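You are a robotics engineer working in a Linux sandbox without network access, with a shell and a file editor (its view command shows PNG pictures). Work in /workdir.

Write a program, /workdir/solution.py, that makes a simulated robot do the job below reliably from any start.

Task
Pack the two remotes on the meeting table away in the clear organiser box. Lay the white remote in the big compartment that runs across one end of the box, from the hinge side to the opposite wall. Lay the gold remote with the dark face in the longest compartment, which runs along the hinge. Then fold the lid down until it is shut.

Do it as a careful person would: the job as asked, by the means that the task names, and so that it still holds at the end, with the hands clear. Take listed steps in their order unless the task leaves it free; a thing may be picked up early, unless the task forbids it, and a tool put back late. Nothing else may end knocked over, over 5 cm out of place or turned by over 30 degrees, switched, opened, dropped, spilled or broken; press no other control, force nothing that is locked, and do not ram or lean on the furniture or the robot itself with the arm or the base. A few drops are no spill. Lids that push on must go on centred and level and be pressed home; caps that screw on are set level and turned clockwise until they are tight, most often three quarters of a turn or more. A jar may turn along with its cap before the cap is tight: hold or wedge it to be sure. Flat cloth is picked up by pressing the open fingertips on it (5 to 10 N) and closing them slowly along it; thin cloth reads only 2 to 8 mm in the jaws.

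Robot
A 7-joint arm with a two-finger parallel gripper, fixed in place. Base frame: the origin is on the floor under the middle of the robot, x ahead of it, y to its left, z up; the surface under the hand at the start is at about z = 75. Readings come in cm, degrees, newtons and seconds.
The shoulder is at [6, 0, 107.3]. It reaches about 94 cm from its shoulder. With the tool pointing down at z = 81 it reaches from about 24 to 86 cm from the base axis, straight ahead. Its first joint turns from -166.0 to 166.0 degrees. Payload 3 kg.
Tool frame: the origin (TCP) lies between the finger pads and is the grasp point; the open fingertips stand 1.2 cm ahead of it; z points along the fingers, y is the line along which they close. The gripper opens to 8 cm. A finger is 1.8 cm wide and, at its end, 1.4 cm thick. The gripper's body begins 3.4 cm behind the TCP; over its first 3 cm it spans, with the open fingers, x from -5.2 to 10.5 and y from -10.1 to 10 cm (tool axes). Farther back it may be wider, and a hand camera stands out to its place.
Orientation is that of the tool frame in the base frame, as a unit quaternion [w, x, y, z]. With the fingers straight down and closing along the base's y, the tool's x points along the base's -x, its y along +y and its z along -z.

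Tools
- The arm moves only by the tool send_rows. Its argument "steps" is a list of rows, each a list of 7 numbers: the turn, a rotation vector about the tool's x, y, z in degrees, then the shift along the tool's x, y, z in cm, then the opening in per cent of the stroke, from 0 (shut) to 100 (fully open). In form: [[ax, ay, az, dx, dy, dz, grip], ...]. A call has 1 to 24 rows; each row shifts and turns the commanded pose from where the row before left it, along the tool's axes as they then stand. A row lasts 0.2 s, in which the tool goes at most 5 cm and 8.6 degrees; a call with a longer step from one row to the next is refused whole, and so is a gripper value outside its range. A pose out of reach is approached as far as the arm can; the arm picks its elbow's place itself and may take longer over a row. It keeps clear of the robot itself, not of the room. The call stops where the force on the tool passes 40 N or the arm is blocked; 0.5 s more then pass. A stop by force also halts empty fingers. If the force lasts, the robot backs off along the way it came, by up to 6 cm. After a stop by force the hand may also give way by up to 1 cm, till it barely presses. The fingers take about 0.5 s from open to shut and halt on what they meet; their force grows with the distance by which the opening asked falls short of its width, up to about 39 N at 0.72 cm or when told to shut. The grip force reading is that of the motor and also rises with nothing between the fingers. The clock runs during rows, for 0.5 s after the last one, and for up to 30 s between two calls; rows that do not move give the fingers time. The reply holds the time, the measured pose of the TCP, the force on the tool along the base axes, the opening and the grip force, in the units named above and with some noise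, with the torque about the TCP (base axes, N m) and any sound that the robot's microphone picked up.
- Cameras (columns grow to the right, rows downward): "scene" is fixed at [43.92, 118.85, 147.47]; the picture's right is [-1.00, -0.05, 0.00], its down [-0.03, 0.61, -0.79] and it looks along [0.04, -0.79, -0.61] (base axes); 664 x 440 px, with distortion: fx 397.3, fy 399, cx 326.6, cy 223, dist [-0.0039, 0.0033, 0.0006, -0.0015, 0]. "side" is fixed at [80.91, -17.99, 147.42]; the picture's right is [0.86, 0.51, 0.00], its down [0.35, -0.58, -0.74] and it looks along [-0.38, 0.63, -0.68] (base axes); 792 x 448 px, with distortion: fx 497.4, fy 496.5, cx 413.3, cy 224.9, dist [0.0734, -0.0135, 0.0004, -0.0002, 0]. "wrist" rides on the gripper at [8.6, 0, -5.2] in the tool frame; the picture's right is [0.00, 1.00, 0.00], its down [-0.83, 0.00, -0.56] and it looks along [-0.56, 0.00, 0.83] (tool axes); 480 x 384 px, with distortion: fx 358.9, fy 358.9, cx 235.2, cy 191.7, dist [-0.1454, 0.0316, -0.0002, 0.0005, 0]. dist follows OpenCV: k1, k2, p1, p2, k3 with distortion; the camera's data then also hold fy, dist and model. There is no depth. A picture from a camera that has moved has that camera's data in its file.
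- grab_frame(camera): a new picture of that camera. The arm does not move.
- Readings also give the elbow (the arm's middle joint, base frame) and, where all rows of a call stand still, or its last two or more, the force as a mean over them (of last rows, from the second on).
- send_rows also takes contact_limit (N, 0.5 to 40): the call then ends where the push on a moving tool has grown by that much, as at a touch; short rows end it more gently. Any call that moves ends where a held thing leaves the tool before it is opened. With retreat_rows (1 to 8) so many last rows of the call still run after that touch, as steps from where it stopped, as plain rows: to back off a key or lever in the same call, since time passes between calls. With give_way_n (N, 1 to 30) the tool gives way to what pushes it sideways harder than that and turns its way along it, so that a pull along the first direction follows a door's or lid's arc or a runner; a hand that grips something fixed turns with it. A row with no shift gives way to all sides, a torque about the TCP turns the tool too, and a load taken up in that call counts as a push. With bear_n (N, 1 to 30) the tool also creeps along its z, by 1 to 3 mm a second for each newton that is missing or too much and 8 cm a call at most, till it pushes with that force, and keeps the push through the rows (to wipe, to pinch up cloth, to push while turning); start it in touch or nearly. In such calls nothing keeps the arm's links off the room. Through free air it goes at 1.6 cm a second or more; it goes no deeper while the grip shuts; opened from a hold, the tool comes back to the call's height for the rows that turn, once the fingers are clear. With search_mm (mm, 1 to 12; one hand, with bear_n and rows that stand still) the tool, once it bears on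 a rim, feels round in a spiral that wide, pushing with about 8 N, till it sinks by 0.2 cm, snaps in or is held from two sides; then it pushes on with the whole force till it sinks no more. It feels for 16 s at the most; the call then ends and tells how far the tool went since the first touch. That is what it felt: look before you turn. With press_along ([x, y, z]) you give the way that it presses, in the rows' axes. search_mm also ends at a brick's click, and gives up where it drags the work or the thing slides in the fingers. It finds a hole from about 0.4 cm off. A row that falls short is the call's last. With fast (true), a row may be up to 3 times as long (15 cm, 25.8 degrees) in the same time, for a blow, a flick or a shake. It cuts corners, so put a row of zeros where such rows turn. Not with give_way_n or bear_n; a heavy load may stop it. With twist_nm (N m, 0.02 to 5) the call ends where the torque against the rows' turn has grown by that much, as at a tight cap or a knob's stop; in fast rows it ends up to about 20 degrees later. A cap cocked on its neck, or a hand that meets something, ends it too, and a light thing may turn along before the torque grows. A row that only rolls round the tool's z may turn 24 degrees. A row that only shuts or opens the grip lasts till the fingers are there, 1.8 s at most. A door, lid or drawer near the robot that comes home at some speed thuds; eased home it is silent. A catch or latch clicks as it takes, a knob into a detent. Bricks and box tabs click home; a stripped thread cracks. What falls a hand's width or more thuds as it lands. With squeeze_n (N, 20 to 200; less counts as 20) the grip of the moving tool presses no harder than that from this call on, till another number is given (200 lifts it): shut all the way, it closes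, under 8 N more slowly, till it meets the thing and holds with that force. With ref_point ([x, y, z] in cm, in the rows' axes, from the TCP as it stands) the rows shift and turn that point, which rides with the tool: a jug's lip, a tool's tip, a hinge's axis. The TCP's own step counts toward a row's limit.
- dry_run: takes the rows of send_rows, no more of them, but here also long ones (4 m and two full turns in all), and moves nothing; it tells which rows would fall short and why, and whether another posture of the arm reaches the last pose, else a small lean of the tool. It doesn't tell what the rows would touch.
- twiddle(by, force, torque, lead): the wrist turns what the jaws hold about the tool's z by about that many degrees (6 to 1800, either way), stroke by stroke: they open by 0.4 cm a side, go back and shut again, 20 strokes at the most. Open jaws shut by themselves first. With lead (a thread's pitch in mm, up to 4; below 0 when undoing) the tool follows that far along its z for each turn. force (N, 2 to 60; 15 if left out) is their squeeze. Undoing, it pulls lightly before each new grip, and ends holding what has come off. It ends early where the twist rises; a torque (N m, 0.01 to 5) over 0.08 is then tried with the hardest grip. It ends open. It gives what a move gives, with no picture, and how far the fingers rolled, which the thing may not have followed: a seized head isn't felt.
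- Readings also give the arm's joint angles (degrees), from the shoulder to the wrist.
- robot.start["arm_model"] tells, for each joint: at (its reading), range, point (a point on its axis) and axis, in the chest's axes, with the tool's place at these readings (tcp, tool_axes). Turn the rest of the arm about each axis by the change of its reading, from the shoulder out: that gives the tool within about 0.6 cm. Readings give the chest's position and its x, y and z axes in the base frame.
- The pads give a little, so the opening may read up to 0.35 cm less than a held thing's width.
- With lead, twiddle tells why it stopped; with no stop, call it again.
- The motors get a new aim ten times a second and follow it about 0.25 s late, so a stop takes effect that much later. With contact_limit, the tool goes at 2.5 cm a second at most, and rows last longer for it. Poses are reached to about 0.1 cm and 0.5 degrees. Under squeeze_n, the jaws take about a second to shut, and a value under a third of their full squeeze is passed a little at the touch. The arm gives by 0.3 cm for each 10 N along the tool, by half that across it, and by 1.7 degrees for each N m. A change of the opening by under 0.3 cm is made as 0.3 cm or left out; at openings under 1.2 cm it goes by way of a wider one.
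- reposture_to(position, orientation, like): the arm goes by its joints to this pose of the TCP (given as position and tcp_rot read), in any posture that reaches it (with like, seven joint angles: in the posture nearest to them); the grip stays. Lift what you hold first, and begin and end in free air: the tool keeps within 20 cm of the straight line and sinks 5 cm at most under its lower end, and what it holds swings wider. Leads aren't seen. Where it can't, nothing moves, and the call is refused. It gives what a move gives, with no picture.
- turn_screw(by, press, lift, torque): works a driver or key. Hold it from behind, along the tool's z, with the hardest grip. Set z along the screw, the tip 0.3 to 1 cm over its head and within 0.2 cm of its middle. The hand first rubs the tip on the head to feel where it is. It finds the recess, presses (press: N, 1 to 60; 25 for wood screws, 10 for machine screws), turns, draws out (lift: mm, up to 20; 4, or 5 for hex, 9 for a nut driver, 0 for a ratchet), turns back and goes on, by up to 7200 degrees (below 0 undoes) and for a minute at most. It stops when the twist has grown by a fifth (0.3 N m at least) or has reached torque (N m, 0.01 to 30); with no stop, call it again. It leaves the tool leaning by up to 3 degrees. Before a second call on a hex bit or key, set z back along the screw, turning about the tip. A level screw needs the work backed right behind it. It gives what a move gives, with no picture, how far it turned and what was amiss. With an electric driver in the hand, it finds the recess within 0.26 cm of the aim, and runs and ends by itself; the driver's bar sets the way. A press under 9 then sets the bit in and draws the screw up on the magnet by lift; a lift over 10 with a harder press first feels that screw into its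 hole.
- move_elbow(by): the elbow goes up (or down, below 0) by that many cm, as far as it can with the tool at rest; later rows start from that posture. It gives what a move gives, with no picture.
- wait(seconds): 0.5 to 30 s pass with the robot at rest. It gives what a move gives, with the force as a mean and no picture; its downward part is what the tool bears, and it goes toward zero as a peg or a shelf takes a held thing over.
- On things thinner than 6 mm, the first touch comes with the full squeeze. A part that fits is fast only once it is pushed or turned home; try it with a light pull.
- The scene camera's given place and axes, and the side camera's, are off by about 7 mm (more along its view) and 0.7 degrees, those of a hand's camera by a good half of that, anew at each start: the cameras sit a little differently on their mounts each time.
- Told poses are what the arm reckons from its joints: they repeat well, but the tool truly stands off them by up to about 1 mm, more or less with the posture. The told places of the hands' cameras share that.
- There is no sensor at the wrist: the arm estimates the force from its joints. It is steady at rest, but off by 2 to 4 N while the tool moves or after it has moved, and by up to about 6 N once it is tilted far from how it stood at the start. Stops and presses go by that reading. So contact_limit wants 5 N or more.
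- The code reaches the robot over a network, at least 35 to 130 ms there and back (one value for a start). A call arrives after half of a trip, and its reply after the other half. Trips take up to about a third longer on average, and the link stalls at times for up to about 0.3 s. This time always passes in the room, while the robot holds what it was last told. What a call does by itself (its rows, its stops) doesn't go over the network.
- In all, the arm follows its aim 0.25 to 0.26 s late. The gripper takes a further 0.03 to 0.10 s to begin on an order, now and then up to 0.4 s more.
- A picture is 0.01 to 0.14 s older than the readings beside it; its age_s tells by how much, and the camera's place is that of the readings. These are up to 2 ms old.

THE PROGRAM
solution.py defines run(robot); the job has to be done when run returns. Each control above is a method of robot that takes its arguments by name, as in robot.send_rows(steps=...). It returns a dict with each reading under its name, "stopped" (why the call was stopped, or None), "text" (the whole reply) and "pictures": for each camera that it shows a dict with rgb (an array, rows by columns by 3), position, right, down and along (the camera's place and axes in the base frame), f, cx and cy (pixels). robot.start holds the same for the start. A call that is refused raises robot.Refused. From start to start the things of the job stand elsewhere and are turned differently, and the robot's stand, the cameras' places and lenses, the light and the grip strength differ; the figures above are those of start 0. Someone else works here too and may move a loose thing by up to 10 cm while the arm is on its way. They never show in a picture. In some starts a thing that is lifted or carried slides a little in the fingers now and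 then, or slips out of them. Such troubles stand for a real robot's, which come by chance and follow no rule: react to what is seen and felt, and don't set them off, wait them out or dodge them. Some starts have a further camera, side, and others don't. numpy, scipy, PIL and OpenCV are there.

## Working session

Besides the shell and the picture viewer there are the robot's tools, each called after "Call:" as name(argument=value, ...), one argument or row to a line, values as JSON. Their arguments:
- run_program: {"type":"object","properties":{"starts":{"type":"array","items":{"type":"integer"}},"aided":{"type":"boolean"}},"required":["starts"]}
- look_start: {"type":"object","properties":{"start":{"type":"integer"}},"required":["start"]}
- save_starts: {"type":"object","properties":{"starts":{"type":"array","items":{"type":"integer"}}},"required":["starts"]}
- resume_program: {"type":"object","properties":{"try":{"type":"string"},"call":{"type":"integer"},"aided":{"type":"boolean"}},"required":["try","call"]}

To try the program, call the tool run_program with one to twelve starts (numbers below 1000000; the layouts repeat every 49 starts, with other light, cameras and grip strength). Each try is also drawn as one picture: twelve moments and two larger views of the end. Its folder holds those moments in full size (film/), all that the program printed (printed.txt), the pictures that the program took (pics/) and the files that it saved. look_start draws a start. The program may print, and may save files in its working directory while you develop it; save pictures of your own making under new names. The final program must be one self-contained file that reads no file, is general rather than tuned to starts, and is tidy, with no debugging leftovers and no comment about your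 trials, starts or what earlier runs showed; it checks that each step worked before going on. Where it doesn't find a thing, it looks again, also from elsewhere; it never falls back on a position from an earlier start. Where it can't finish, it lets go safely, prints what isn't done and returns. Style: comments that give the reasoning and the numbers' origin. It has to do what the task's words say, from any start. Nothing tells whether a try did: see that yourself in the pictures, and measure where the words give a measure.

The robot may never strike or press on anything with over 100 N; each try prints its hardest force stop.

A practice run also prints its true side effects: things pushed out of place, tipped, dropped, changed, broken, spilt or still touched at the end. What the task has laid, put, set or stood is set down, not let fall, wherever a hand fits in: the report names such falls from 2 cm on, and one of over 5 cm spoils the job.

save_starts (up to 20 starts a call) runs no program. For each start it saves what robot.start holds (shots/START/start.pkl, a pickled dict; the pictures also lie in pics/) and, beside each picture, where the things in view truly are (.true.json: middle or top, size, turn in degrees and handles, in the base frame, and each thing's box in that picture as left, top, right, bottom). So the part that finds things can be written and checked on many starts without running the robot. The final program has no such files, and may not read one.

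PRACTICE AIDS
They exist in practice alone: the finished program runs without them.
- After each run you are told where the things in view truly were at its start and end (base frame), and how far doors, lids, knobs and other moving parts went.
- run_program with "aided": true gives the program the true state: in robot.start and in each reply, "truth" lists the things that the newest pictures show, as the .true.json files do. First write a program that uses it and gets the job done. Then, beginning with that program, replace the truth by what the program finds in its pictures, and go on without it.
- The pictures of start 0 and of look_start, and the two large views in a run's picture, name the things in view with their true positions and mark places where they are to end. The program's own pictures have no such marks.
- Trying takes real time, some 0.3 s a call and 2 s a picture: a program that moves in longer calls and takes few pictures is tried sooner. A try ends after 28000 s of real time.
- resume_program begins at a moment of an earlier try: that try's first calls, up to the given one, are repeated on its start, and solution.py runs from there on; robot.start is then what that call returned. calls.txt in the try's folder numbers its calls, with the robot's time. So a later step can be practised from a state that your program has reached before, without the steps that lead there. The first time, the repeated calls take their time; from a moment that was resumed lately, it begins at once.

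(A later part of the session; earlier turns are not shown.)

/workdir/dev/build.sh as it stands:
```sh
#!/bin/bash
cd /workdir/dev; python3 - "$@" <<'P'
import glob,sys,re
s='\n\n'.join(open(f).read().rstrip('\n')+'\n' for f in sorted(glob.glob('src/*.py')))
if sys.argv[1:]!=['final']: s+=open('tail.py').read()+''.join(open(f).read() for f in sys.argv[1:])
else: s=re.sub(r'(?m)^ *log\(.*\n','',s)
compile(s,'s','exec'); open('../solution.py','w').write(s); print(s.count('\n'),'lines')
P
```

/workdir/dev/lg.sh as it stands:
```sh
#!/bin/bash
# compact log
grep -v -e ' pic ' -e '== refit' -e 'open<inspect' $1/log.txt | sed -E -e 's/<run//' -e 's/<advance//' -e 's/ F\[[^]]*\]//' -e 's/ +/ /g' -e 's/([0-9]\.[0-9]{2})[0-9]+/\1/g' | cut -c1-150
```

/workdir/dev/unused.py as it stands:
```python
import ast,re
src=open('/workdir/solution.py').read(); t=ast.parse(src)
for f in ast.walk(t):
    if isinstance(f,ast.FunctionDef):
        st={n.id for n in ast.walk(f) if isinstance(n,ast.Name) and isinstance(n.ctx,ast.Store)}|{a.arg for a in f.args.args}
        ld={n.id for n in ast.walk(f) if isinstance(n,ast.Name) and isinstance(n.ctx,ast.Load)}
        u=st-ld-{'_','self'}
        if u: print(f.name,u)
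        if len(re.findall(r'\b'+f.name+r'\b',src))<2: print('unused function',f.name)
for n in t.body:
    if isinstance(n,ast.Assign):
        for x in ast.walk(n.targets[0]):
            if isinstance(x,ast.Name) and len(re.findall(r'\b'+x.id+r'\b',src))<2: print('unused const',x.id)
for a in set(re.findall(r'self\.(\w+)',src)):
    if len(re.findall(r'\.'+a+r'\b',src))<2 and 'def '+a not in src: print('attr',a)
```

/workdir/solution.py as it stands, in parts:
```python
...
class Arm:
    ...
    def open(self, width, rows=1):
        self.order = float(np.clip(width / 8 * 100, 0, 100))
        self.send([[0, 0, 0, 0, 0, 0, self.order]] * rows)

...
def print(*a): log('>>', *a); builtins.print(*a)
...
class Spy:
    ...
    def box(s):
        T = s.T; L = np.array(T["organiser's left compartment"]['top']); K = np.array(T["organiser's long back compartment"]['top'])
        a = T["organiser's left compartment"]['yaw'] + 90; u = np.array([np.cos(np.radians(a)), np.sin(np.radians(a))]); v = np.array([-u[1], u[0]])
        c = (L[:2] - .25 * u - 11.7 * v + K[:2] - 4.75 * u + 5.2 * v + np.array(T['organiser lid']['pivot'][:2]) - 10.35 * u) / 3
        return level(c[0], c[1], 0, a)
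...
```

```bash
cd /workdir/dev; export OMP_NUM_THREADS=1 OPENBLAS_NUM_THREADS=1; ./lg.sh ../runs/065_start222 | grep -E 'topple|standing .* 0\.[6-9]' | cut -c1-110; ./build.sh final; python3 unused.py; python3 - <<'P'
import numpy as np
def ld(f):
    g={}; exec(compile(open(f).read(),f,'exec'),g); return g
res=[]
for f in ('good_062.py','../solution.py'):
    g=ld(f); box=g['level'](55,30,0,10); room=g['Room'](box,86.0)
    t,c=g['plan_presses'](room,g['WHITE'],box@g['level'](14,15,76.8,70)); res.append((t,c))
print(len(res[0][1]),np.allclose(res[0][0].p,res[1][0].p),np.allclose(res[0][0].R,res[1][0].R),np.allclose(res[0][1],res[1][1]))
P
grep -n "log(" ../solution.py; awk 'length>120' ../solution.py; diff good_062.py ../solution.py | grep -c '^[<>]'
```

```text
 standing sticker -3 0.72 [-1.84 -2.5 77.55] -179.99
 standing sticker -3 0.48 [-6.72 -3.1 77.55] 0.66
 standing sticker -3 0.76 [-1.89 -2.4 77.55] -179.70
 topple [ 7.65 -4.19 81.39] [ 0.5 -0. -0.87] [-2.5 -0.04 -0.2 ]
#114 t824.4 open<topple n1 p[53.04, 31.98, 106.98] w0.0 q[112, 32, -89, 112, 34, 70, 59] 
#116 t827.3 go<topple n10 p[60.3, 26.89, 83.1] w0.0 q[68, 38, -32, 126, 50, -2, -5] 
#117 t828.6 feel<topple n4 p[61.36, 26.84, 81.82] w0.0 q[66, 40, -30, 123, 51, -2, -5] 
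#118 t830.0 feel<topple n5 p[61.34, 26.92, 81.46] w0.0 q[64, 40, -29, 123, 51, -3, -6] stopped in row 4: the f
#119 t832.4 topple n9 p[58.89, 26.84, 80.98] w0.0 q[64, 39, -26, 127, 52, -7, -6] 
#120 t833.9 back_off<topple n5 p[58.34, 26.82, 87.46] w0.0 q[81, 33, -44, 132, 47, 2, -1] 
1749 lines
unused function __call__
unused function __matmul__
1 True True True
115:        self.tone = np.log(np.asarray(picture["rgb"], np.float32) + 8)
106
```

Call:
run_program(
  starts=[236,237,238,239,240,241,242,243,244,245,246,247],
)

```text
start 236: the program ran to its end; ended at 356 s after 155 calls; force stops 0; side effects: none; picture: runs/066_start236/film.png
truly, at the start (base frame, cm): white office remote middle [37.7, 50.8, 75.9], turned -113.0 degrees; organiser's left compartment top [58.7, 42.7, 75.2], turned -90.0 degrees; gold remote middle [34.2, 36.9, 75.9], turned -4.0 degrees; organiser's long back compartment top [63.2, 25.8, 75.2], turned -90.0 degrees; organiser lid middle [69.1, 31.0, 90.4], turned to 86.0 degrees (shut 0.0, open 191.0); organiser latch middle [67.0, 31.0, 101.0], turned to 26.0 degrees (shut 0.0, open 80.0); pen barrel middle [56.1, 5.9, 75.6], turned 176.0 degrees; pen barrel middle [58.7, 2.1, 75.6], turned 146.0 degrees
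truly, at the end (base frame, cm): white office remote middle [58.0, 42.7, 76.1], turned -90.0 degrees; organiser's left compartment top [58.8, 42.7, 75.2], turned -90.0 degrees; gold remote middle [62.3, 25.4, 76.1], turned -4.0 degrees; organiser's long back compartment top [63.2, 25.8, 75.2], turned -90.0 degrees; organiser lid middle [58.7, 31.0, 81.3], turned to -0.0 degrees (shut 0.0, open 191.0); organiser latch middle [48.0, 31.0, 80.0], turned to 26.0 degrees (shut 0.0, open 80.0); organiser box middle [58.5, 31.0, 77.7], turned -90.0 degrees; timer key middle [61.0, 23.3, 77.1], slid to -0.0 (shut 0.0, open 0.1); eco key middle [61.1, 24.3, 77.1], slid to -0.0 (shut 0.0, open 0.1); mode key middle [61.2, 26.4, 77.1], slid to -0.0 (shut 0.0, open 0.1); minus key middle [61.2, 22.2, 77.1], slid to -0.0 (shut 0.0, open 0.1); clean key middle [62.1, 23.3, 77.1], slid to -0.0 (shut 0.0, open 0.1); quiet key middle [62.2, 24.2, 77.1], slid to -0.0 (shut 0.0, open 0.1); sleep key middle [62.3, 25.1, 77.1], slid to -0.0 (shut 0.0, open 0.1); fan key middle [62.4, 26.3, 77.1], slid to -0.0 (shut 0.0, open 0.1); plus key middle [63.0, 22.1, 77.1], slid to -0.0 (shut 0.0, open 0.1)
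truly, parts that move: organiser lid turns from 0 (shut) to 191 (open) degrees: 86 at the start, -0 to 86 on the way, -0 at the end; organiser latch turns from 0 (shut) to 80 (open) degrees: 26 at the start, 26 to 26 on the way, 26 at the end; plus key slides from 0 (shut) to 1 (open) mm: -0 at the start, -0 to -0 on the way, -0 at the end; power key slides from 0 (shut) to 1 (open) mm: -0 at the start, -0 to -0 on the way, -0 at the end; fan key slides from 0 (shut) to 1 (open) mm: -0 at the start, -0 to -0 on the way, -0 at the end; minus key slides from 0 (shut) to 1 (open) mm: -0 at the start, -0 to -0 on the way, -0 at the end; mode key slides from 0 (shut) to 1 (open) mm: -0 at the start, -0 to -0 on the way, -0 at the end; lock key slides from 0 (shut) to 1 (open) mm: -0 at the start, -0 to -0 on the way, -0 at the end
Mishap: stopped in row 6: the held thing left the tool; the commanded pose is now the measured one
Mishap: stopped in row 5: the held thing left the tool; the commanded pose is now the measured one
Mishap: stopped in row 5: the held thing left the tool; the commanded pose is now the measured one

start 237: the program ran to its end; ended at 186 s after 103 calls; force stops 0; side effects: gold remote was let fall 4 cm into its place; picture: runs/066_start237/film.png
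truly, at the start (base frame, cm): white office remote middle [21.0, 69.8, 75.9], turned 106.0 degrees; organiser's left compartment top [53.8, 50.5, 75.2], turned -45.0 degrees; gold remote middle [55.1, 13.5, 75.9], turned -151.0 degrees; organiser's long back compartment top [68.8, 41.7, 75.2], turned -45.0 degrees; organiser lid middle [69.4, 49.6, 90.4], turned to 86.0 degrees (shut 0.0, open 191.0); power key middle [54.5, 12.2, 76.9], slid to -0.0 (shut 0.0, open 0.1); fan key middle [55.5, 12.7, 76.9], slid to -0.0 (shut 0.0, open 0.1); plus key middle [52.8, 15.9, 76.9], slid to -0.0 (shut 0.0, open 0.1); mode key middle [56.5, 13.3, 76.9], slid to -0.0 (shut 0.0, open 0.1); minus key middle [54.3, 16.8, 76.9], slid to -0.0 (shut 0.0, open 0.1)
truly, at the end (base frame, cm): white office remote middle [54.1, 50.5, 76.1], turned 135.0 degrees; organiser's left compartment top [53.8, 50.5, 75.2], turned -45.0 degrees; gold remote middle [68.2, 42.2, 76.1], turned -145.0 degrees; organiser's long back compartment top [68.9, 41.7, 75.2], turned -45.0 degrees; organiser lid middle [62.0, 42.2, 81.3], turned to -0.0 degrees (shut 0.0, open 191.0); organiser latch middle [54.5, 34.6, 80.0], turned to 26.0 degrees (shut 0.0, open 80.0); organiser box middle [61.9, 42.0, 77.7], turned -45.0 degrees; minus key middle [54.3, 48.6, 77.1], slid to -0.0 (shut 0.0, open 0.1); power key middle [53.2, 49.7, 77.1], slid to -0.0 (shut 0.0, open 0.1); mode key middle [55.1, 50.2, 77.1], slid to -0.0 (shut 0.0, open 0.1); plus key middle [52.2, 50.8, 77.1], slid to -0.0 (shut 0.0, open 0.1); plus key middle [65.6, 44.4, 77.1], slid to -0.0 (shut 0.0, open 0.1); swing key middle [56.3, 50.9, 77.1], slid to -0.0 (shut 0.0, open 0.1); power key middle [67.8, 40.8, 77.1], slid to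 -0.0 (shut 0.0, open 0.1); fan key middle [53.8, 51.5, 77.1], slid to -0.0 (shut 0.0, open 0.1); sleep key middle [55.4, 51.8, 77.1], slid to -0.0 (shut 0.0, open 0.1)
truly, parts that move: organiser lid turns from 0 (shut) to 191 (open) degrees: 86 at the start, -0 to 86 on the way, -0 at the end; power key slides from 0 (shut) to 1 (open) mm: -0 at the start, -0 to -0 on the way, -0 at the end; fan key slides from 0 (shut) to 1 (open) mm: -0 at the start, -0 to -0 on the way, -0 at the end; plus key slides from 0 (shut) to 1 (open) mm: -0 at the start, -0 to -0 on the way, -0 at the end; mode key slides from 0 (shut) to 1 (open) mm: -0 at the start, -0 to -0 on the way, -0 at the end; minus key slides from 0 (shut) to 1 (open) mm: -0 at the start, -0 to -0 on the way, -0 at the end; organiser latch turns from 0 (shut) to 80 (open) degrees: 26 at the start, 26 to 26 on the way, 26 at the end; swing key slides from 0 (shut) to 1 (open) mm: -0 at the start, -0 to -0 on the way, -0 at the end

start 238: the program ran to its end; ended at 2313 s after 556 calls; force stops 2, the hardest at 43 N; side effects: none; picture: runs/066_start238/film.png
truly, at the start (base frame, cm): white office remote middle [8.7, 71.4, 75.9], turned 68.0 degrees; organiser's left compartment top [32.3, 53.7, 75.2], turned 0.0 degrees; gold remote middle [57.2, 36.0, 75.9], turned -89.0 degrees; organiser's long back compartment top [49.2, 58.2, 75.2], turned 0.0 degrees; organiser lid middle [44.0, 64.1, 90.4], turned to 86.0 degrees (shut 0.0, open 191.0); organiser latch middle [44.0, 62.0, 101.0], turned to 26.0 degrees (shut 0.0, open 80.0); plus key middle [53.9, 35.1, 76.9], slid to -0.0 (shut 0.0, open 0.1); minus key middle [53.8, 36.9, 76.9], slid to -0.0 (shut 0.0,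 open 0.1); power key middle [58.0, 34.9, 76.9], slid to -0.0 (shut 0.0, open 0.1); fan key middle [58.0, 36.0, 76.9], slid to -0.0 (shut 0.0, open 0.1); mode key middle [58.0, 37.2, 76.9], slid to -0.0 (shut 0.0, open 0.1); organiser box middle [44.0, 53.4, 77.7], turned 0.0 degrees
truly, at the end (base frame, cm): white office remote middle [32.9, 51.6, 76.1], turned -2.0 degrees; organiser's left compartment top [32.9, 53.3, 75.2], turned -2.0 degrees; gold remote middle [52.3, 56.4, 76.1], turned -86.0 degrees; organiser's long back compartment top [49.9, 57.1, 75.2], turned -2.0 degrees; organiser lid middle [44.6, 52.8, 81.3], turned to -0.0 degrees (shut 0.0, open 191.0); organiser latch middle [44.2, 42.1, 80.0], turned to 26.0 degrees (shut 0.0, open 80.0); lock key middle [34.0, 47.6, 77.1], slid to -0.0 (shut 0.0, open 0.1); clean key middle [32.8, 47.6, 77.1], slid to -0.0 (shut 0.0, open 0.1); light key middle [34.1, 48.7, 77.1], slid to -0.0 (shut 0.0, open 0.1); timer key middle [31.5, 47.7, 77.1], slid to -0.0 (shut 0.0, open 0.1); quiet key middle [32.8, 48.7, 77.1], slid to -0.0 (shut 0.0, open 0.1); turbo key middle [34.1, 49.8, 77.1], slid to -0.0 (shut 0.0, open 0.1); eco key middle [31.5, 48.8, 77.1], slid to -0.0 (shut 0.0, open 0.1); sleep key middle [32.8, 49.8, 77.1], slid to -0.0 (shut 0.0, open 0.1); swing key middle [31.6, 49.8, 77.1], slid to -0.0 (shut 0.0, open 0.1); fan key middle [33.8, 51.1, 77.1], slid to -0.0 (shut 0.0, open 0.1)
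truly, parts that move: organiser lid turns from 0 (shut) to 191 (open) degrees: 86 at the start, -0 to 86 on the way, -0 at the end; organiser latch turns from 0 (shut) to 80 (open) degrees: 26 at the start, 26 to 26 on the way, 26 at the end; plus key slides from 0 (shut) to 1 (open) mm: -0 at the start, -0 to -0 on the way, -0 at the end; minus key slides from 0 (shut) to 1 (open) mm: -0 at the start, -0 to -0 on the way, -0 at the end; power key slides from 0 (shut) to 1 (open) mm: -0 at the start, -0 to -0 on the way, -0 at the end; fan key slides from 0 (shut) to 1 (open) mm: -0 at the start, -0 to -0 on the way, -0 at the end; mode key slides from 0 (shut) to 1 (open) mm: -0 at the start, -0 to -0 on the way, -0 at the end; timer key slides from 0 (shut) to 1 (open) mm: -0 at the start, -0 to -0 on the way, -0 at the end
Mishap: stopped in row 8: the held thing left the tool; the commanded pose is now the measured one
Mishap: stopped in row 1: the held thing left the tool; the commanded pose is now the measured one
Mishap: the hand cannot get at the white remote
Mishap: the hand cannot get at the white remote
Mishap: the hand cannot get at the white remote
Mishap: the arm fell short of its way
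Mishap: the arm fell short of its way
Mishap: stopped in row 8: the force on the tool passed its limit at 42 N (the readings are from after the stop); the commanded pose is now the measured one
Mishap: stopped in row 12: the force on the tool passed its limit at 43 N (the readings are from after the stop); the commanded pose is now the measured one

start 239: the program ran to its end; ended at 242 s after 123 calls; force stops 0; side effects: none; picture: runs/066_start239/film.png
truly, at the start (base frame, cm): white office remote middle [36.2, 51.9, 75.9], turned -61.0 degrees; organiser's left compartment top [58.7, 42.7, 75.2], turned -90.0 degrees; gold remote middle [39.7, 36.5, 75.9], turned 31.0 degrees; organiser's long back compartment top [63.2, 25.8, 75.2], turned -90.0 degrees; organiser lid middle [69.1, 31.0, 90.4], turned to 86.0 degrees (shut 0.0, open 191.0); organiser latch middle [67.0, 31.0, 101.0], turned to 26.0 degrees (shut 0.0, open 80.0); minus key middle [40.7, 33.3, 76.9], slid to -0.0 (shut 0.0, open 0.1); timer key middle [39.9, 34.1, 76.9], slid to -0.0 (shut 0.0, open 0.1); eco key middle [39.4, 34.9, 76.9], slid to -0.0 (shut 0.0, open 0.1); clean key middle [40.9, 34.7, 76.9], slid to -0.0 (shut 0.0, open 0.1); plus key middle [42.2, 34.2, 76.9], slid to -0.0 (shut 0.0, open 0.1); quiet key middle [40.4, 35.5, 76.9], slid to -0.0 (shut 0.0, open 0.1); swing key middle [38.9, 35.7, 76.9], slid to -0.0 (shut 0.0, open 0.1); lock key middle [41.9, 35.3, 76.9], slid to -0.0 (shut 0.0, open 0.1); sleep key middle [39.9, 36.3, 76.9], slid to -0.0 (shut 0.0, open 0.1); light key middle [41.4, 36.1, 76.9], slid to -0.0 (shut 0.0, open 0.1)
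truly, at the end (base frame, cm): white office remote middle [58.6, 42.5, 76.1], turned -90.0 degrees; organiser's left compartment top [58.8, 42.7, 75.2], turned -90.0 degrees; gold remote middle [62.3, 26.6, 76.1], turned -6.0 degrees; organiser's long back compartment top [63.2, 25.8, 75.2], turned -90.0 degrees; organiser lid middle [58.7, 31.0, 81.3], turned to -0.0 degrees (shut 0.0, open 191.0); organiser latch middle [48.0, 31.0, 80.0], turned to 26.0 degrees (shut 0.0, open 80.0); organiser box middle [58.5, 31.0, 77.7], turned -90.0 degrees; timer key middle [60.9, 24.6, 77.1], slid to -0.0 (shut 0.0, open 0.1); eco key middle [61.0, 25.5, 77.1], slid to -0.0 (shut 0.0, open 0.1); minus key middle [61.0, 23.5, 77.1], slid to -0.0 (shut 0.0, open 0.1); swing key middle [61.1, 26.5, 77.1], slid to -0.0 (shut 0.0, open 0.1); mode key middle [61.2, 27.6, 77.1], slid to -0.0 (shut 0.0, open 0.1); clean key middle [62.0, 24.5, 77.1], slid to -0.0 (shut 0.0, open 0.1); quiet key middle [62.1, 25.4, 77.1], slid to -0.0 (shut 0.0, open 0.1); sleep key middle [62.2, 26.3, 77.1], slid to -0.0 (shut 0.0, open 0.1); fan key middle [62.4, 27.5, 77.1], slid to -0.0 (shut 0.0, open 0.1)
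truly, parts that move: organiser lid turns from 0 (shut) to 191 (open) degrees: 86 at the start, -0 to 86.1 on the way, -0 at the end; organiser latch turns from 0 (shut) to 80 (open) degrees: 26 at the start, 26 to 26 on the way, 26 at the end; minus key slides from 0 (shut) to 1 (open) mm: -0 at the start, -0 to -0 on the way, -0 at the end; timer key slides from 0 (shut) to 1 (open) mm: -0 at the start, -0 to -0 on the way, -0 at the end; eco key slides from 0 (shut) to 1 (open) mm: -0 at the start, -0 to -0 on the way, -0 at the end; clean key slides from 0 (shut) to 1 (open) mm: -0 at the start, -0 to -0 on the way, -0 at the end; plus key slides from 0 (shut) to 1 (open) mm: -0 at the start, -0 to -0 on the way, -0 at the end; quiet key slides from 0 (shut) to 1 (open) mm: -0 at the start, -0 to -0 on the way, -0 at the end
Mishap: stopped in row 5: the held thing left the tool; the commanded pose is now the measured one

start 240: the program ran to its end; ended at 232 s after 124 calls; force stops 0; side effects: none; picture: runs/066_start240/film.png
truly, at the start (base frame, cm): white office remote middle [47.4, 68.9, 75.9], turned -12.0 degrees; organiser's left compartment top [58.7, 42.7, 75.2], turned -90.0 degrees; gold remote middle [39.3, 51.3, 75.9], turned -168.0 degrees; organiser's long back compartment top [63.2, 25.8, 75.2], turned -90.0 degrees; organiser lid middle [69.1, 31.0, 90.4], turned to 86.0 degrees (shut 0.0, open 191.0); organiser latch middle [67.0, 31.0, 101.0], turned to 26.0 degrees (shut 0.0, open 80.0)
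truly, at the end (base frame, cm): white office remote middle [58.6, 42.5, 76.1], turned -90.0 degrees; organiser's left compartment top [58.8, 42.7, 75.2], turned -90.0 degrees; gold remote middle [62.5, 25.2, 76.1], turned 173.0 degrees; organiser's long back compartment top [63.2, 25.8, 75.2], turned -90.0 degrees; organiser lid middle [58.7, 31.0, 81.3], turned to -0.0 degrees (shut 0.0, open 191.0); organiser latch middle [48.0, 31.0, 80.0], turned to 26.0 degrees (shut 0.0, open 80.0); organiser box middle [58.5, 31.0, 77.7], turned -90.0 degrees; power key middle [61.2, 24.5, 77.1], slid to -0.0 (shut 0.0, open 0.1); turbo key middle [61.4, 25.6, 77.1], slid to -0.0 (shut 0.0, open 0.1); light key middle [61.5, 26.6, 77.1], slid to -0.0 (shut 0.0, open 0.1); lock key middle [61.6, 27.5, 77.1], slid to -0.0 (shut 0.0, open 0.1); fan key middle [62.4, 24.4, 77.1], slid to -0.0 (shut 0.0, open 0.1); plus key middle [62.0, 28.6, 77.1], slid to -0.0 (shut 0.0, open 0.1); sleep key middle [62.5, 25.5, 77.1], slid to -0.0 (shut 0.0, open 0.1); mode key middle [63.5, 24.2, 77.1], slid to -0.0 (shut 0.0, open 0.1); eco key middle [63.8, 26.3, 77.1], slid to -0.0 (shut 0.0, open 0.1)
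truly, parts that move: organiser lid turns from 0 (shut) to 191 (open) degrees: 86 at the start, -0 to 86.3 on the way, -0 at the end; organiser latch turns from 0 (shut) to 80 (open) degrees: 26 at the start, 26 to 26 on the way, 26 at the end; mode key slides from 0 (shut) to 1 (open) mm: -0 at the start, -0 to -0 on the way, -0 at the end; fan key slides from 0 (shut) to 1 (open) mm: -0 at the start, -0 to -0 on the way, -0 at the end; power key slides from 0 (shut) to 1 (open) mm: -0 at the start, -0 to -0 on the way, -0 at the end; swing key slides from 0 (shut) to 1 (open) mm: -0 at the start, -0 to -0 on the way, -0 at the end; sleep key slides from 0 (shut) to 1 (open) mm: -0 at the start, -0 to -0 on the way, -0 at the end; turbo key slides from 0 (shut) to 1 (open) mm: -0 at the start, -0 to -0 on the way, -0 at the end
Mishap: stopped in row 5: the held thing left the tool; the commanded pose is now the measured one

start 241: the program ran to its end; ended at 169 s after 93 calls; force stops 0; side effects: gold remote was let fall 3 cm into its place; picture: runs/066_start241/film.png
truly, at the start (base frame, cm): white office remote middle [63.0, 60.3, 75.9], turned -118.0 degrees; organiser's left compartment top [58.7, 47.7, 75.2], turned -90.0 degrees; gold remote middle [40.0, 15.0, 75.9], turned 104.0 degrees; organiser's long back compartment top [63.2, 30.8, 75.2], turned -90.0 degrees; organiser lid middle [69.1, 36.0, 90.4], turned to 86.0 degrees (shut 0.0, open 191.0)
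truly, at the end (base frame, cm): white office remote middle [58.6, 47.3, 76.1], turned -92.0 degrees; organiser's left compartment top [58.8, 47.7, 75.2], turned -90.0 degrees; gold remote middle [62.6, 32.4, 76.1], turned 174.0 degrees; organiser's long back compartment top [63.2, 30.8, 75.2], turned -90.0 degrees; organiser lid middle [58.7, 36.0, 81.3], turned to -0.0 degrees (shut 0.0, open 191.0); organiser latch middle [48.0, 36.0, 80.0], turned to 26.0 degrees (shut 0.0, open 80.0); organiser box middle [58.5, 36.0, 77.7], turned -90.0 degrees; power key middle [61.4, 31.6, 77.1], slid to -0.0 (shut 0.0, open 0.1); turbo key middle [61.5, 32.8, 77.1], slid to -0.0 (shut 0.0, open 0.1); fan key middle [62.5, 31.5, 77.1], slid to -0.0 (shut 0.0, open 0.1); lock key middle [61.7, 34.7, 77.1], slid to -0.0 (shut 0.0, open 0.1); plus key middle [62.0, 35.8, 77.1], slid to -0.0 (shut 0.0, open 0.1); clean key middle [62.8, 34.6, 77.1], slid to -0.0 (shut 0.0, open 0.1); mode key middle [63.7, 31.4, 77.1], slid to -0.0 (shut 0.0, open 0.1); timer key middle [64.0, 34.5, 77.1], slid to -0.0 (shut 0.0, open 0.1); minus key middle [63.8, 35.6, 77.1], slid to -0.0 (shut 0.0, open 0.1)
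truly, parts that move: organiser lid turns from 0 (shut) to 191 (open) degrees: 86 at the start, -0 to 86 on the way, -0 at the end; organiser latch turns from 0 (shut) to 80 (open) degrees: 26 at the start, 26 to 26 on the way, 26 at the end; plus key slides from 0 (shut) to 1 (open) mm: -0 at the start, -0 to -0 on the way, -0 at the end; minus key slides from 0 (shut) to 1 (open) mm: -0 at the start, -0 to -0 on the way, -0 at the end; power key slides from 0 (shut) to 1 (open) mm: -0 at the start, -0 to -0 on the way, -0 at the end; fan key slides from 0 (shut) to 1 (open) mm: -0 at the start, -0 to -0 on the way, -0 at the end; mode key slides from 0 (shut) to 1 (open) mm: -0 at the start, -0 to -0 on the way, -0 at the end; lock key slides from 0 (shut) to 1 (open) mm: -0 at the start, -0 to -0 on the way, -0 at the end

start 242: the program ran to its end; ended at 421 s after 204 calls; force stops 0; side effects: gold remote was let fall 4 cm into its place; picture: runs/066_start242/film.png
truly, at the start (base frame, cm): white office remote middle [74.8, 41.5, 75.9], turned 169.0 degrees; organiser's left compartment top [58.7, 42.7, 75.2], turned -90.0 degrees; gold remote middle [35.7, 13.1, 75.9], turned 36.0 degrees; organiser's long back compartment top [63.2, 25.8, 75.2], turned -90.0 degrees; organiser lid middle [69.1, 31.0, 90.4], turned to 86.0 degrees (shut 0.0, open 191.0); organiser latch middle [67.0, 31.0, 101.0], turned to 26.0 degrees (shut 0.0, open 80.0)
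truly, at the end (base frame, cm): white office remote middle [60.0, 42.5, 76.1], turned 90.0 degrees; organiser's left compartment top [59.3, 42.8, 75.2], turned -91.0 degrees; gold remote middle [62.7, 26.5, 76.1], turned -9.0 degrees; organiser's long back compartment top [63.5, 25.8, 75.2], turned -91.0 degrees; organiser lid middle [59.1, 31.1, 81.3], turned to -0.0 degrees (shut 0.0, open 191.0); organiser latch middle [48.4, 31.2, 80.0], turned to 25.9 degrees (shut 0.0, open 80.0); organiser box middle [58.9, 31.1, 77.7], turned -91.0 degrees; timer key middle [61.2, 24.4, 77.1], slid to -0.0 (shut 0.0, open 0.1); eco key middle [61.4, 25.4, 77.1], slid to -0.0 (shut 0.0, open 0.1); minus key middle [61.3, 23.3, 77.1], slid to -0.0 (shut 0.0, open 0.1); swing key middle [61.5, 26.3, 77.1], slid to -0.0 (shut 0.0, open 0.1); mode key middle [61.7, 27.5, 77.1], slid to -0.0 (shut 0.0, open 0.1); quiet key middle [62.5, 25.2, 77.1], slid to -0.0 (shut 0.0, open 0.1); sleep key middle [62.7, 26.2, 77.1], slid to -0.0 (shut 0.0, open 0.1); fan key middle [62.8, 27.3, 77.1], slid to -0.0 (shut 0.0, open 0.1); plus key middle [63.1, 23.1, 77.1], slid to -0.0 (shut 0.0, open 0.1)
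truly, parts that move: organiser lid turns from 0 (shut) to 191 (open) degrees: 86 at the start, -0 to 86.5 on the way, -0 at the end; organiser latch turns from 0 (shut) to 80 (open) degrees: 26 at the start, 25.9 to 26 on the way, 25.9 at the end; power key slides from 0 (shut) to 1 (open) mm: -0 at the start, -0 to -0 on the way, -0 at the end; plus key slides from 0 (shut) to 1 (open) mm: -0 at the start, -0 to -0 on the way, -0 at the end; fan key slides from 0 (shut) to 1 (open) mm: -0 at the start, -0 to -0 on the way, -0 at the end; minus key slides from 0 (shut) to 1 (open) mm: -0 at the start, -0 to -0 on the way, -0 at the end; mode key slides from 0 (shut) to 1 (open) mm: -0 at the start, -0 to -0 on the way, -0 at the end; turbo key slides from 0 (shut) to 1 (open) mm: -0 at the start, -0 to -0 on the way, -0 at the end

start 243: the program ran to its end; ended at 181 s after 98 calls; force stops 0; side effects: gold remote was let fall 4 cm into its place; picture: runs/066_start243/film.png
truly, at the start (base frame, cm): white office remote middle [31.6, 61.1, 75.9], turned -116.0 degrees; organiser's left compartment top [53.7, 36.4, 75.2], turned -45.0 degrees; gold remote middle [59.4, 2.4, 75.9], turned 97.0 degrees; organiser's long back compartment top [68.8, 27.6, 75.2], turned -45.0 degrees; organiser lid middle [69.4, 35.5, 90.4], turned to 86.0 degrees (shut 0.0, open 191.0); organiser latch middle [67.9, 34.0, 101.0], turned to 26.0 degrees (shut 0.0, open 80.0)
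truly, at the end (base frame, cm): white office remote middle [53.6, 35.9, 76.1], turned -45.0 degrees; organiser's left compartment top [53.8, 36.4, 75.2], turned -45.0 degrees; gold remote middle [68.0, 27.5, 76.1], turned 36.0 degrees; organiser's long back compartment top [68.9, 27.6, 75.2], turned -45.0 degrees; organiser lid middle [62.0, 28.0, 81.3], turned to -0.0 degrees (shut 0.0, open 191.0); organiser latch middle [54.5, 20.5, 80.0], turned to 26.0 degrees (shut 0.0, open 80.0); lock key middle [51.7, 32.2, 77.1], slid to -0.0 (shut 0.0, open 0.1); clean key middle [50.8, 33.1, 77.1], slid to -0.0 (shut 0.0, open 0.1); light key middle [52.5, 33.0, 77.1], slid to -0.0 (shut 0.0, open 0.1); quiet key middle [51.6, 33.9, 77.1], slid to -0.0 (shut 0.0, open 0.1); timer key middle [49.9, 34.0, 77.1], slid to -0.0 (shut 0.0, open 0.1); turbo key middle [53.2, 33.7, 77.1], slid to -0.0 (shut 0.0, open 0.1); sleep key middle [52.3, 34.6, 77.1], slid to -0.0 (shut 0.0, open 0.1); eco key middle [50.7, 34.8, 77.1], slid to -0.0 (shut 0.0, open 0.1); organiser box middle [61.9, 27.9, 77.7], turned -45.0 degrees; fan key middle [53.9, 34.9, 77.1], slid to -0.0 (shut 0.0, open 0.1)
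truly, parts that move: organiser lid turns from 0 (shut) to 191 (open) degrees: 86 at the start, -0 to 86 on the way, -0 at the end; organiser latch turns from 0 (shut) to 80 (open) degrees: 26 at the start, 26 to 26 on the way, 26 at the end; power key slides from 0 (shut) to 1 (open) mm: -0 at the start, -0 to -0 on the way, -0 at the end; plus key slides from 0 (shut) to 1 (open) mm: -0 at the start, -0 to -0 on the way, -0 at the end; turbo key slides from 0 (shut) to 1 (open) mm: -0 at the start, -0 to -0 on the way, -0 at the end; light key slides from 0 (shut) to 1 (open) mm: -0 at the start, -0 to -0 on the way, -0 at the end; fan key slides from 0 (shut) to 1 (open) mm: -0 at the start, -0 to -0 on the way, -0 at the end; lock key slides from 0 (shut) to 1 (open) mm: -0 at the start, -0 to -0 on the way, -0 at the end

start 244: the program ran to its end; ended at 178 s after 96 calls; force stops 0; side effects: gold remote was let fall 4 cm into its place; picture: runs/066_start244/film.png
truly, at the start (base frame, cm): white office remote middle [40.3, 62.0, 75.9], turned 55.0 degrees; organiser's left compartment top [58.7, 47.7, 75.2], turned -90.0 degrees; gold remote middle [33.1, 35.0, 75.9], turned -162.0 degrees; organiser's long back compartment top [63.2, 30.8, 75.2], turned -90.0 degrees; organiser lid middle [69.1, 36.0, 90.4], turned to 86.0 degrees (shut 0.0, open 191.0)
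truly, at the end (base frame, cm): white office remote middle [59.1, 47.7, 76.1], turned 90.0 degrees; organiser's left compartment top [58.8, 47.7, 75.2], turned -90.0 degrees; gold remote middle [62.7, 32.2, 76.1], turned 173.0 degrees; organiser's long back compartment top [63.2, 30.8, 75.2], turned -90.0 degrees; organiser lid middle [58.7, 36.0, 81.3], turned to -0.0 degrees (shut 0.0, open 191.0); organiser latch middle [48.1, 36.0, 80.0], turned to 26.0 degrees (shut 0.0, open 80.0); organiser box middle [58.5, 36.0, 77.7], turned -90.0 degrees; power key middle [61.5, 31.4, 77.1], slid to -0.0 (shut 0.0, open 0.1); fan key middle [62.6, 31.3, 77.1], slid to -0.0 (shut 0.0, open 0.1); lock key middle [61.8, 34.5, 77.1], slid to -0.0 (shut 0.0, open 0.1); plus key middle [62.2, 35.5, 77.1], slid to -0.0 (shut 0.0, open 0.1); mode key middle [63.7, 31.2, 77.1], slid to -0.0 (shut 0.0, open 0.1); minus key middle [64.0, 35.3, 77.1], slid to -0.0 (shut 0.0, open 0.1); minus key middle [57.9, 46.1, 77.1], slid to -0.0 (shut 0.0, open 0.1); power key middle [57.9, 47.7, 77.1], slid to -0.0 (shut 0.0, open 0.1); mode key middle [59.6, 46.8, 77.1], slid to -0.0 (shut 0.0, open 0.1)
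truly, parts that move: organiser lid turns from 0 (shut) to 191 (open) degrees: 86 at the start, -0 to 86 on the way, -0 at the end; organiser latch turns from 0 (shut) to 80 (open) degrees: 26 at the start, 26 to 26 on the way, 26 at the end; plus key slides from 0 (shut) to 1 (open) mm: -0 at the start, -0 to -0 on the way, -0 at the end; mode key slides from 0 (shut) to 1 (open) mm: -0 at the start, -0 to -0 on the way, -0 at the end; minus key slides from 0 (shut) to 1 (open) mm: -0 at the start, -0 to -0 on the way, -0 at the end; fan key slides from 0 (shut) to 1 (open) mm: -0 at the start, -0 to -0 on the way, -0 at the end; power key slides from 0 (shut) to 1 (open) mm: -0 at the start, -0 to -0 on the way, -0 at the end; timer key slides from 0 (shut) to 1 (open) mm: -0 at the start, -0 to -0 on the way, -0 at the end

start 245: the program ran to its end; ended at 215 s after 117 calls; force stops 0; side effects: gold remote was let fall 4 cm into its place; picture: runs/066_start245/film.png
truly, at the start (base frame, cm): white office remote middle [49.8, 73.1, 75.9], turned -2.0 degrees; organiser's left compartment top [58.7, 47.7, 75.2], turned -90.0 degrees; gold remote middle [37.9, 23.9, 75.9], turned -128.0 degrees; organiser's long back compartment top [63.2, 30.8, 75.2], turned -90.0 degrees; organiser lid middle [69.1, 36.0, 90.4], turned to 86.0 degrees (shut 0.0, open 191.0)
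truly, at the end (base frame, cm): white office remote middle [58.6, 47.7, 76.1], turned -89.0 degrees; organiser's left compartment top [58.6, 47.7, 75.2], turned -90.0 degrees; gold remote middle [63.0, 31.8, 76.1], turned 172.0 degrees; organiser's long back compartment top [63.1, 30.9, 75.2], turned -90.0 degrees; organiser lid middle [58.6, 36.0, 81.3], turned to -0.0 degrees (shut 0.0, open 191.0); organiser latch middle [47.9, 36.0, 80.0], turned to 26.0 degrees (shut 0.0, open 80.0); organiser box middle [58.3, 36.0, 77.7], turned -90.0 degrees; power key middle [61.7, 31.1, 77.1], slid to -0.0 (shut 0.0, open 0.1); turbo key middle [61.9, 32.3, 77.1], slid to -0.0 (shut 0.0, open 0.1); light key middle [62.0, 33.2, 77.1], slid to -0.0 (shut 0.0, open 0.1); fan key middle [62.9, 31.0, 77.1], slid to -0.0 (shut 0.0, open 0.1); sleep key middle [63.0, 32.1, 77.1], slid to -0.0 (shut 0.0, open 0.1); quiet key middle [63.1, 33.1, 77.1], slid to -0.0 (shut 0.0, open 0.1); plus key middle [62.5, 35.2, 77.1], slid to -0.0 (shut 0.0, open 0.1); mode key middle [64.0, 30.8, 77.1], slid to -0.0 (shut 0.0, open 0.1); swing key middle [64.2, 32.0, 77.1], slid to -0.0 (shut 0.0, open 0.1)
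truly, parts that move: organiser lid turns from 0 (shut) to 191 (open) degrees: 86 at the start, -0 to 86 on the way, -0 at the end; organiser latch turns from 0 (shut) to 80 (open) degrees: 26 at the start, 26 to 26 on the way, 26 at the end; mode key slides from 0 (shut) to 1 (open) mm: -0 at the start, -0 to -0 on the way, -0 at the end; swing key slides from 0 (shut) to 1 (open) mm: -0 at the start, -0 to -0 on the way, -0 at the end; fan key slides from 0 (shut) to 1 (open) mm: -0 at the start, -0 to -0 on the way, -0 at the end; eco key slides from 0 (shut) to 1 (open) mm: -0 at the start, -0 to -0 on the way, -0 at the end; sleep key slides from 0 (shut) to 1 (open) mm: -0 at the start, -0 to -0 on the way, -0 at the end; timer key slides from 0 (shut) to 1 (open) mm: -0 at the start, -0 to -0 on the way, -0 at the end

start 246: the program ran to its end; ended at 217 s after 103 calls; force stops 0; side effects: gold remote was let fall 4 cm into its place; picture: runs/066_start246/film.png
truly, at the start (base frame, cm): white office remote middle [59.6, 62.1, 75.9], turned 132.0 degrees; organiser's left compartment top [58.7, 42.7, 75.2], turned -90.0 degrees; gold remote middle [39.6, 8.7, 75.9], turned -66.0 degrees; organiser's long back compartment top [63.2, 25.8, 75.2], turned -90.0 degrees; organiser lid middle [69.1, 31.0, 90.4], turned to 86.0 degrees (shut 0.0, open 191.0)
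truly, at the end (base frame, cm): white office remote middle [58.5, 42.4, 76.1], turned 85.0 degrees; organiser's left compartment top [58.8, 42.6, 75.2], turned -90.0 degrees; gold remote middle [62.5, 26.4, 76.1], turned -9.0 degrees; organiser's long back compartment top [63.2, 25.7, 75.2], turned -90.0 degrees; organiser lid middle [58.8, 30.9, 81.3], turned to -0.0 degrees (shut 0.0, open 191.0); organiser latch middle [48.1, 30.9, 80.0], turned to 26.0 degrees (shut 0.0, open 80.0); organiser box middle [58.5, 30.9, 77.7], turned -90.0 degrees; minus key middle [61.1, 23.3, 77.1], slid to -0.0 (shut 0.0, open 0.1); eco key middle [61.1, 25.3, 77.1], slid to -0.0 (shut 0.0, open 0.1); swing key middle [61.3, 26.3, 77.1], slid to -0.0 (shut 0.0, open 0.1); mode key middle [61.5, 27.4, 77.1], slid to -0.0 (shut 0.0, open 0.1); clean key middle [62.1, 24.2, 77.1], slid to -0.0 (shut 0.0, open 0.1); quiet key middle [62.3, 25.1, 77.1], slid to -0.0 (shut 0.0, open 0.1); sleep key middle [62.4, 26.1, 77.1], slid to -0.0 (shut 0.0, open 0.1); fan key middle [62.6, 27.2, 77.1], slid to -0.0 (shut 0.0, open 0.1); plus key middle [62.8, 23.0, 77.1], slid to -0.0 (shut 0.0, open 0.1)
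truly, parts that move: organiser lid turns from 0 (shut) to 191 (open) degrees: 86 at the start, -0 to 86.1 on the way, -0 at the end; organiser latch turns from 0 (shut) to 80 (open) degrees: 26 at the start, 26 to 26 on the way, 26 at the end; minus key slides from 0 (shut) to 1 (open) mm: -0 at the start, -0 to -0 on the way, -0 at the end; plus key slides from 0 (shut) to 1 (open) mm: -0 at the start, -0 to -0 on the way, -0 at the end; power key slides from 0 (shut) to 1 (open) mm: -0 at the start, -0 to -0 on the way, -0 at the end; mode key slides from 0 (shut) to 1 (open) mm: -0 at the start, -0 to -0 on the way, -0 at the end; fan key slides from 0 (shut) to 1 (open) mm: -0 at the start, -0 to -0 on the way, -0 at the end; swing key slides from 0 (shut) to 1 (open) mm: -0 at the start, -0 to -0 on the way, -0 at the end

start 247: the program ran to its end; ended at 211 s after 103 calls; force stops 0; side effects: gold remote was let fall 3 cm into its place; picture: runs/066_start247/film.png
truly, at the start (base frame, cm): white office remote middle [62.3, 63.9, 75.9], turned 102.0 degrees; organiser's left compartment top [58.7, 42.7, 75.2], turned -90.0 degrees; gold remote middle [37.1, 12.2, 75.9], turned -59.0 degrees; organiser's long back compartment top [63.2, 25.8, 75.2], turned -90.0 degrees; organiser lid middle [69.1, 31.0, 90.4], turned to 86.0 degrees (shut 0.0, open 191.0); organiser latch middle [67.0, 31.0, 101.0], turned to 26.0 degrees (shut 0.0, open 80.0)
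truly, at the end (base frame, cm): white office remote middle [58.7, 42.6, 76.1], turned 90.0 degrees; organiser's left compartment top [58.7, 42.7, 75.2], turned -90.0 degrees; gold remote middle [62.3, 25.0, 76.1], turned -5.0 degrees; organiser's long back compartment top [63.2, 25.8, 75.2], turned -90.0 degrees; organiser lid middle [58.7, 31.0, 81.3], turned to -0.0 degrees (shut 0.0, open 191.0); organiser latch middle [48.0, 31.0, 80.0], turned to 26.0 degrees (shut 0.0, open 80.0); organiser box middle [58.4, 31.0, 77.7], turned -90.0 degrees; eco key middle [61.0, 23.9, 77.1], slid to -0.0 (shut 0.0, open 0.1); timer key middle [60.9, 22.9, 77.1], slid to -0.0 (shut 0.0, open 0.1); swing key middle [61.1, 24.8, 77.1], slid to -0.0 (shut 0.0, open 0.1); mode key middle [61.2, 26.0, 77.1], slid to -0.0 (shut 0.0, open 0.1); minus key middle [61.1, 21.8, 77.1], slid to -0.0 (shut 0.0, open 0.1); quiet key middle [62.2, 23.8, 77.1], slid to -0.0 (shut 0.0, open 0.1); clean key middle [62.1, 22.8, 77.1], slid to -0.0 (shut 0.0, open 0.1); sleep key middle [62.3, 24.7, 77.1], slid to -0.0 (shut 0.0, open 0.1); fan key middle [62.4, 25.9, 77.1], slid to -0.0 (shut 0.0, open 0.1)
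truly, parts that move: organiser lid turns from 0 (shut) to 191 (open) degrees: 86 at the start, -0 to 86 on the way, -0 at the end; organiser latch turns from 0 (shut) to 80 (open) degrees: 26 at the start, 26 to 26 on the way, 26 at the end; mode key slides from 0 (shut) to 1 (open) mm: -0 at the start, -0 to -0 on the way, -0 at the end; fan key slides from 0 (shut) to 1 (open) mm: -0 at the start, -0 to -0 on the way, -0 at the end; power key slides from 0 (shut) to 1 (open) mm: -0 at the start, -0 to -0 on the way, -0 at the end; minus key slides from 0 (shut) to 1 (open) mm: -0 at the start, -0 to -0 on the way, -0 at the end; plus key slides from 0 (shut) to 1 (open) mm: -0 at the start, -0 to -0 on the way, -0 at the end; swing key slides from 0 (shut) to 1 (open) mm: -0 at the start, -0 to -0 on the way, -0 at the end
```

View /workdir/runs/066_start238/film.png

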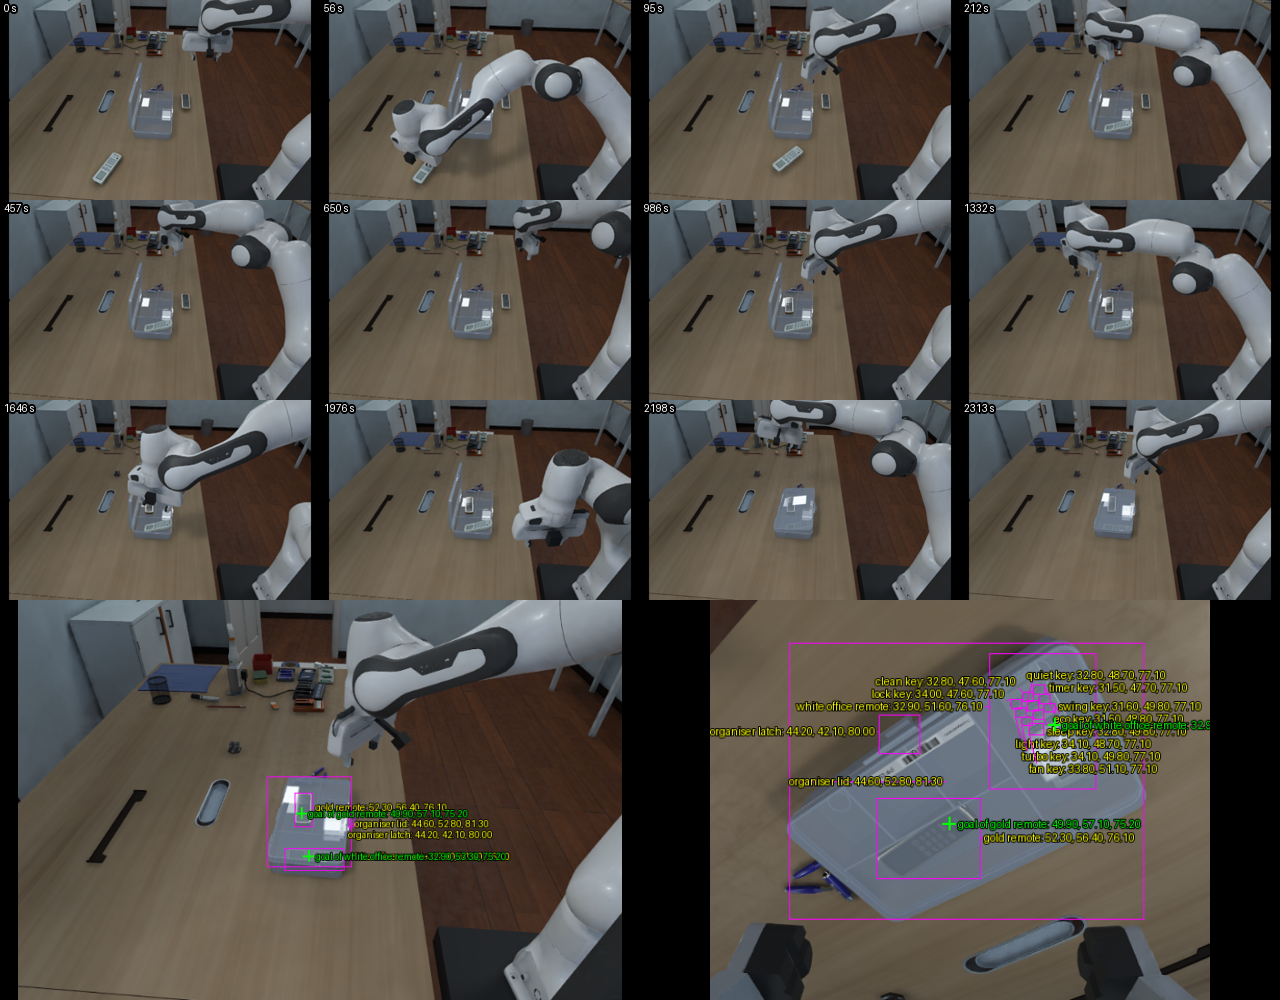

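```bash
cd /workdir; cp solution.py dev/good_066.py; rm -rf dev/src_066; cp -r dev/src dev/src_066; ls runs/066_start238/pics | grep -c png; awk '{printf "%s:%s:%s ", $1, int($2), substr($4,1,2)}' runs/066_start238/calls.txt | sed -E 's/[0-9]+:[0-9]+:(gr|dr) //g' | sed 's/:se//g' | cut -c1-2600
```

```text
175
1:0 4:9 6:13 8:18 9:20 12:25 13:26 18:47 22:53 24:56 26:57 27:59 28:61 30:62 35:66 36:67 38:70 39:72:re 41:75 42:76 47:97 51:103 53:106 55:108 56:110 57:111 59:113 64:118 65:118 66:119 68:121 69:123 74:143 77:148 80:181 83:186 86:215 89:220 92:250 93:254 97:260 100:290 101:292 104:297 107:326 110:331 113:359 116:365 119:391 122:396 125:425 128:430 131:460 134:465 137:494 140:499 143:532 144:533 149:550 152:555 155:585 158:590 161:620 164:625 167:655 168:659 171:665 175:697 178:703 179:705 182:733 185:738 188:768 191:774 194:801 197:805 200:836 203:841 206:870 209:875 212:906 215:911 220:950 224:957 226:960 228:961 229:963 230:964 232:966 237:971 238:972 240:975 241:976 242:978 244:981 245:982 250:993 253:998 256:1028 259:1033 262:1062 265:1067 268:1097 271:1102 274:1129 277:1134 280:1164 283:1170 286:1199 287:1202 290:1207 293:1234 296:1239 299:1268 302:1273 305:1301 308:1306 311:1335 314:1340 317:1371 318:1371 323:1382 326:1387 329:1415 332:1421 335:1449 338:1453 341:1481 344:1486 347:1511 350:1516 353:1543 356:1548 359:1576 360:1579 363:1584 366:1612 369:1618 372:1650 375:1655 378:1683 381:1688 384:1718 387:1723 390:1757 391:1758 396:1770 399:1776 402:1807 405:1812 408:1843 411:1848 414:1878 417:1883 420:1910 423:1915 426:1946 429:1951 432:1981 433:1984 436:1989 439:2018 442:2024 445:2055 448:2061 451:2089 454:2094 457:2126 460:2131 463:2160 464:2164:re 468:2166 469:2167 470:2169 471:2174 472:2178 473:2183 474:2184 476:2187 477:2189:re 479:2191 480:2192 483:2195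 484:2197:re 488:2199 489:2201 490:2202 491:2207 492:2212 494:2214 496:2217 497:2218 500:2221 501:2223:re 505:2225 506:2227 507:2228 508:2233 509:2238 510:2243 511:2244 513:2247 514:2249:re 516:2251 517:2252 520:2255 521:2257:re 525:2259 526:2260 527:2262 528:2267 529:2271 530:2273 532:2276 533:2278:re 535:2281 536:2282 539:2284 540:2287:re 544:2289 545:2290 546:2292 547:2297 548:2301 549:2304 551:2307 552:2309:re 554:2311 555:2312 
```

```bash
cd /workdir/dev; ls ../runs/066_start238/pics | grep wrist.png | cut -c1-3 | tr '\n' ' '; python3 - <<'P'
import cv2,numpy as np,glob,json
R='../runs/066_start238/pics/'
fs=sorted(glob.glob(R+'*_wrist.png'))
idx=[int(f.split('/')[-1][:3]) for f in fs]
pick=[i for i,n in enumerate(idx) if n>=78][:4]+list(range(len(fs)-8,len(fs),2))
ims=[]
for i in pick:
    f=fs[i]; im=cv2.imread(f); im=np.clip(im*1.4,0,255).astype(np.uint8)
    cv2.putText(im,f.split('/')[-1][:3],(5,20),0,0.7,(0,255,255),2); ims.append(im)
cv2.imwrite('m1.png',np.vstack([np.hstack(ims[:4]),np.hstack(ims[4:8])]))
P
```

```text
000 006 008 012 017 023 031 036 040 052 058 065 070 074 083 089 092 096 099 103 106 111 116 121 124 128 131 135 138 142 145 149 152 156 159 163 166 171 176 179 183 186 190 193 198 201 206 210 214 217 221 224 227 230 234 237 240 243 247 250 255 261 265 269 273 280 285 288 291 294 298 301 304 307 311 314 317 320 325 328 331 334 338 341 344 347 351 354 358 363 366 369 372 376 379 382 385 388 391 395 398 402 405 408 411 415 418 421 424 427 430 435 440 443 446 449 452 455 459 462 465 468 471 474 479 482 485 488 491 494 498 501 504 507 527 544 564 583 602 
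```

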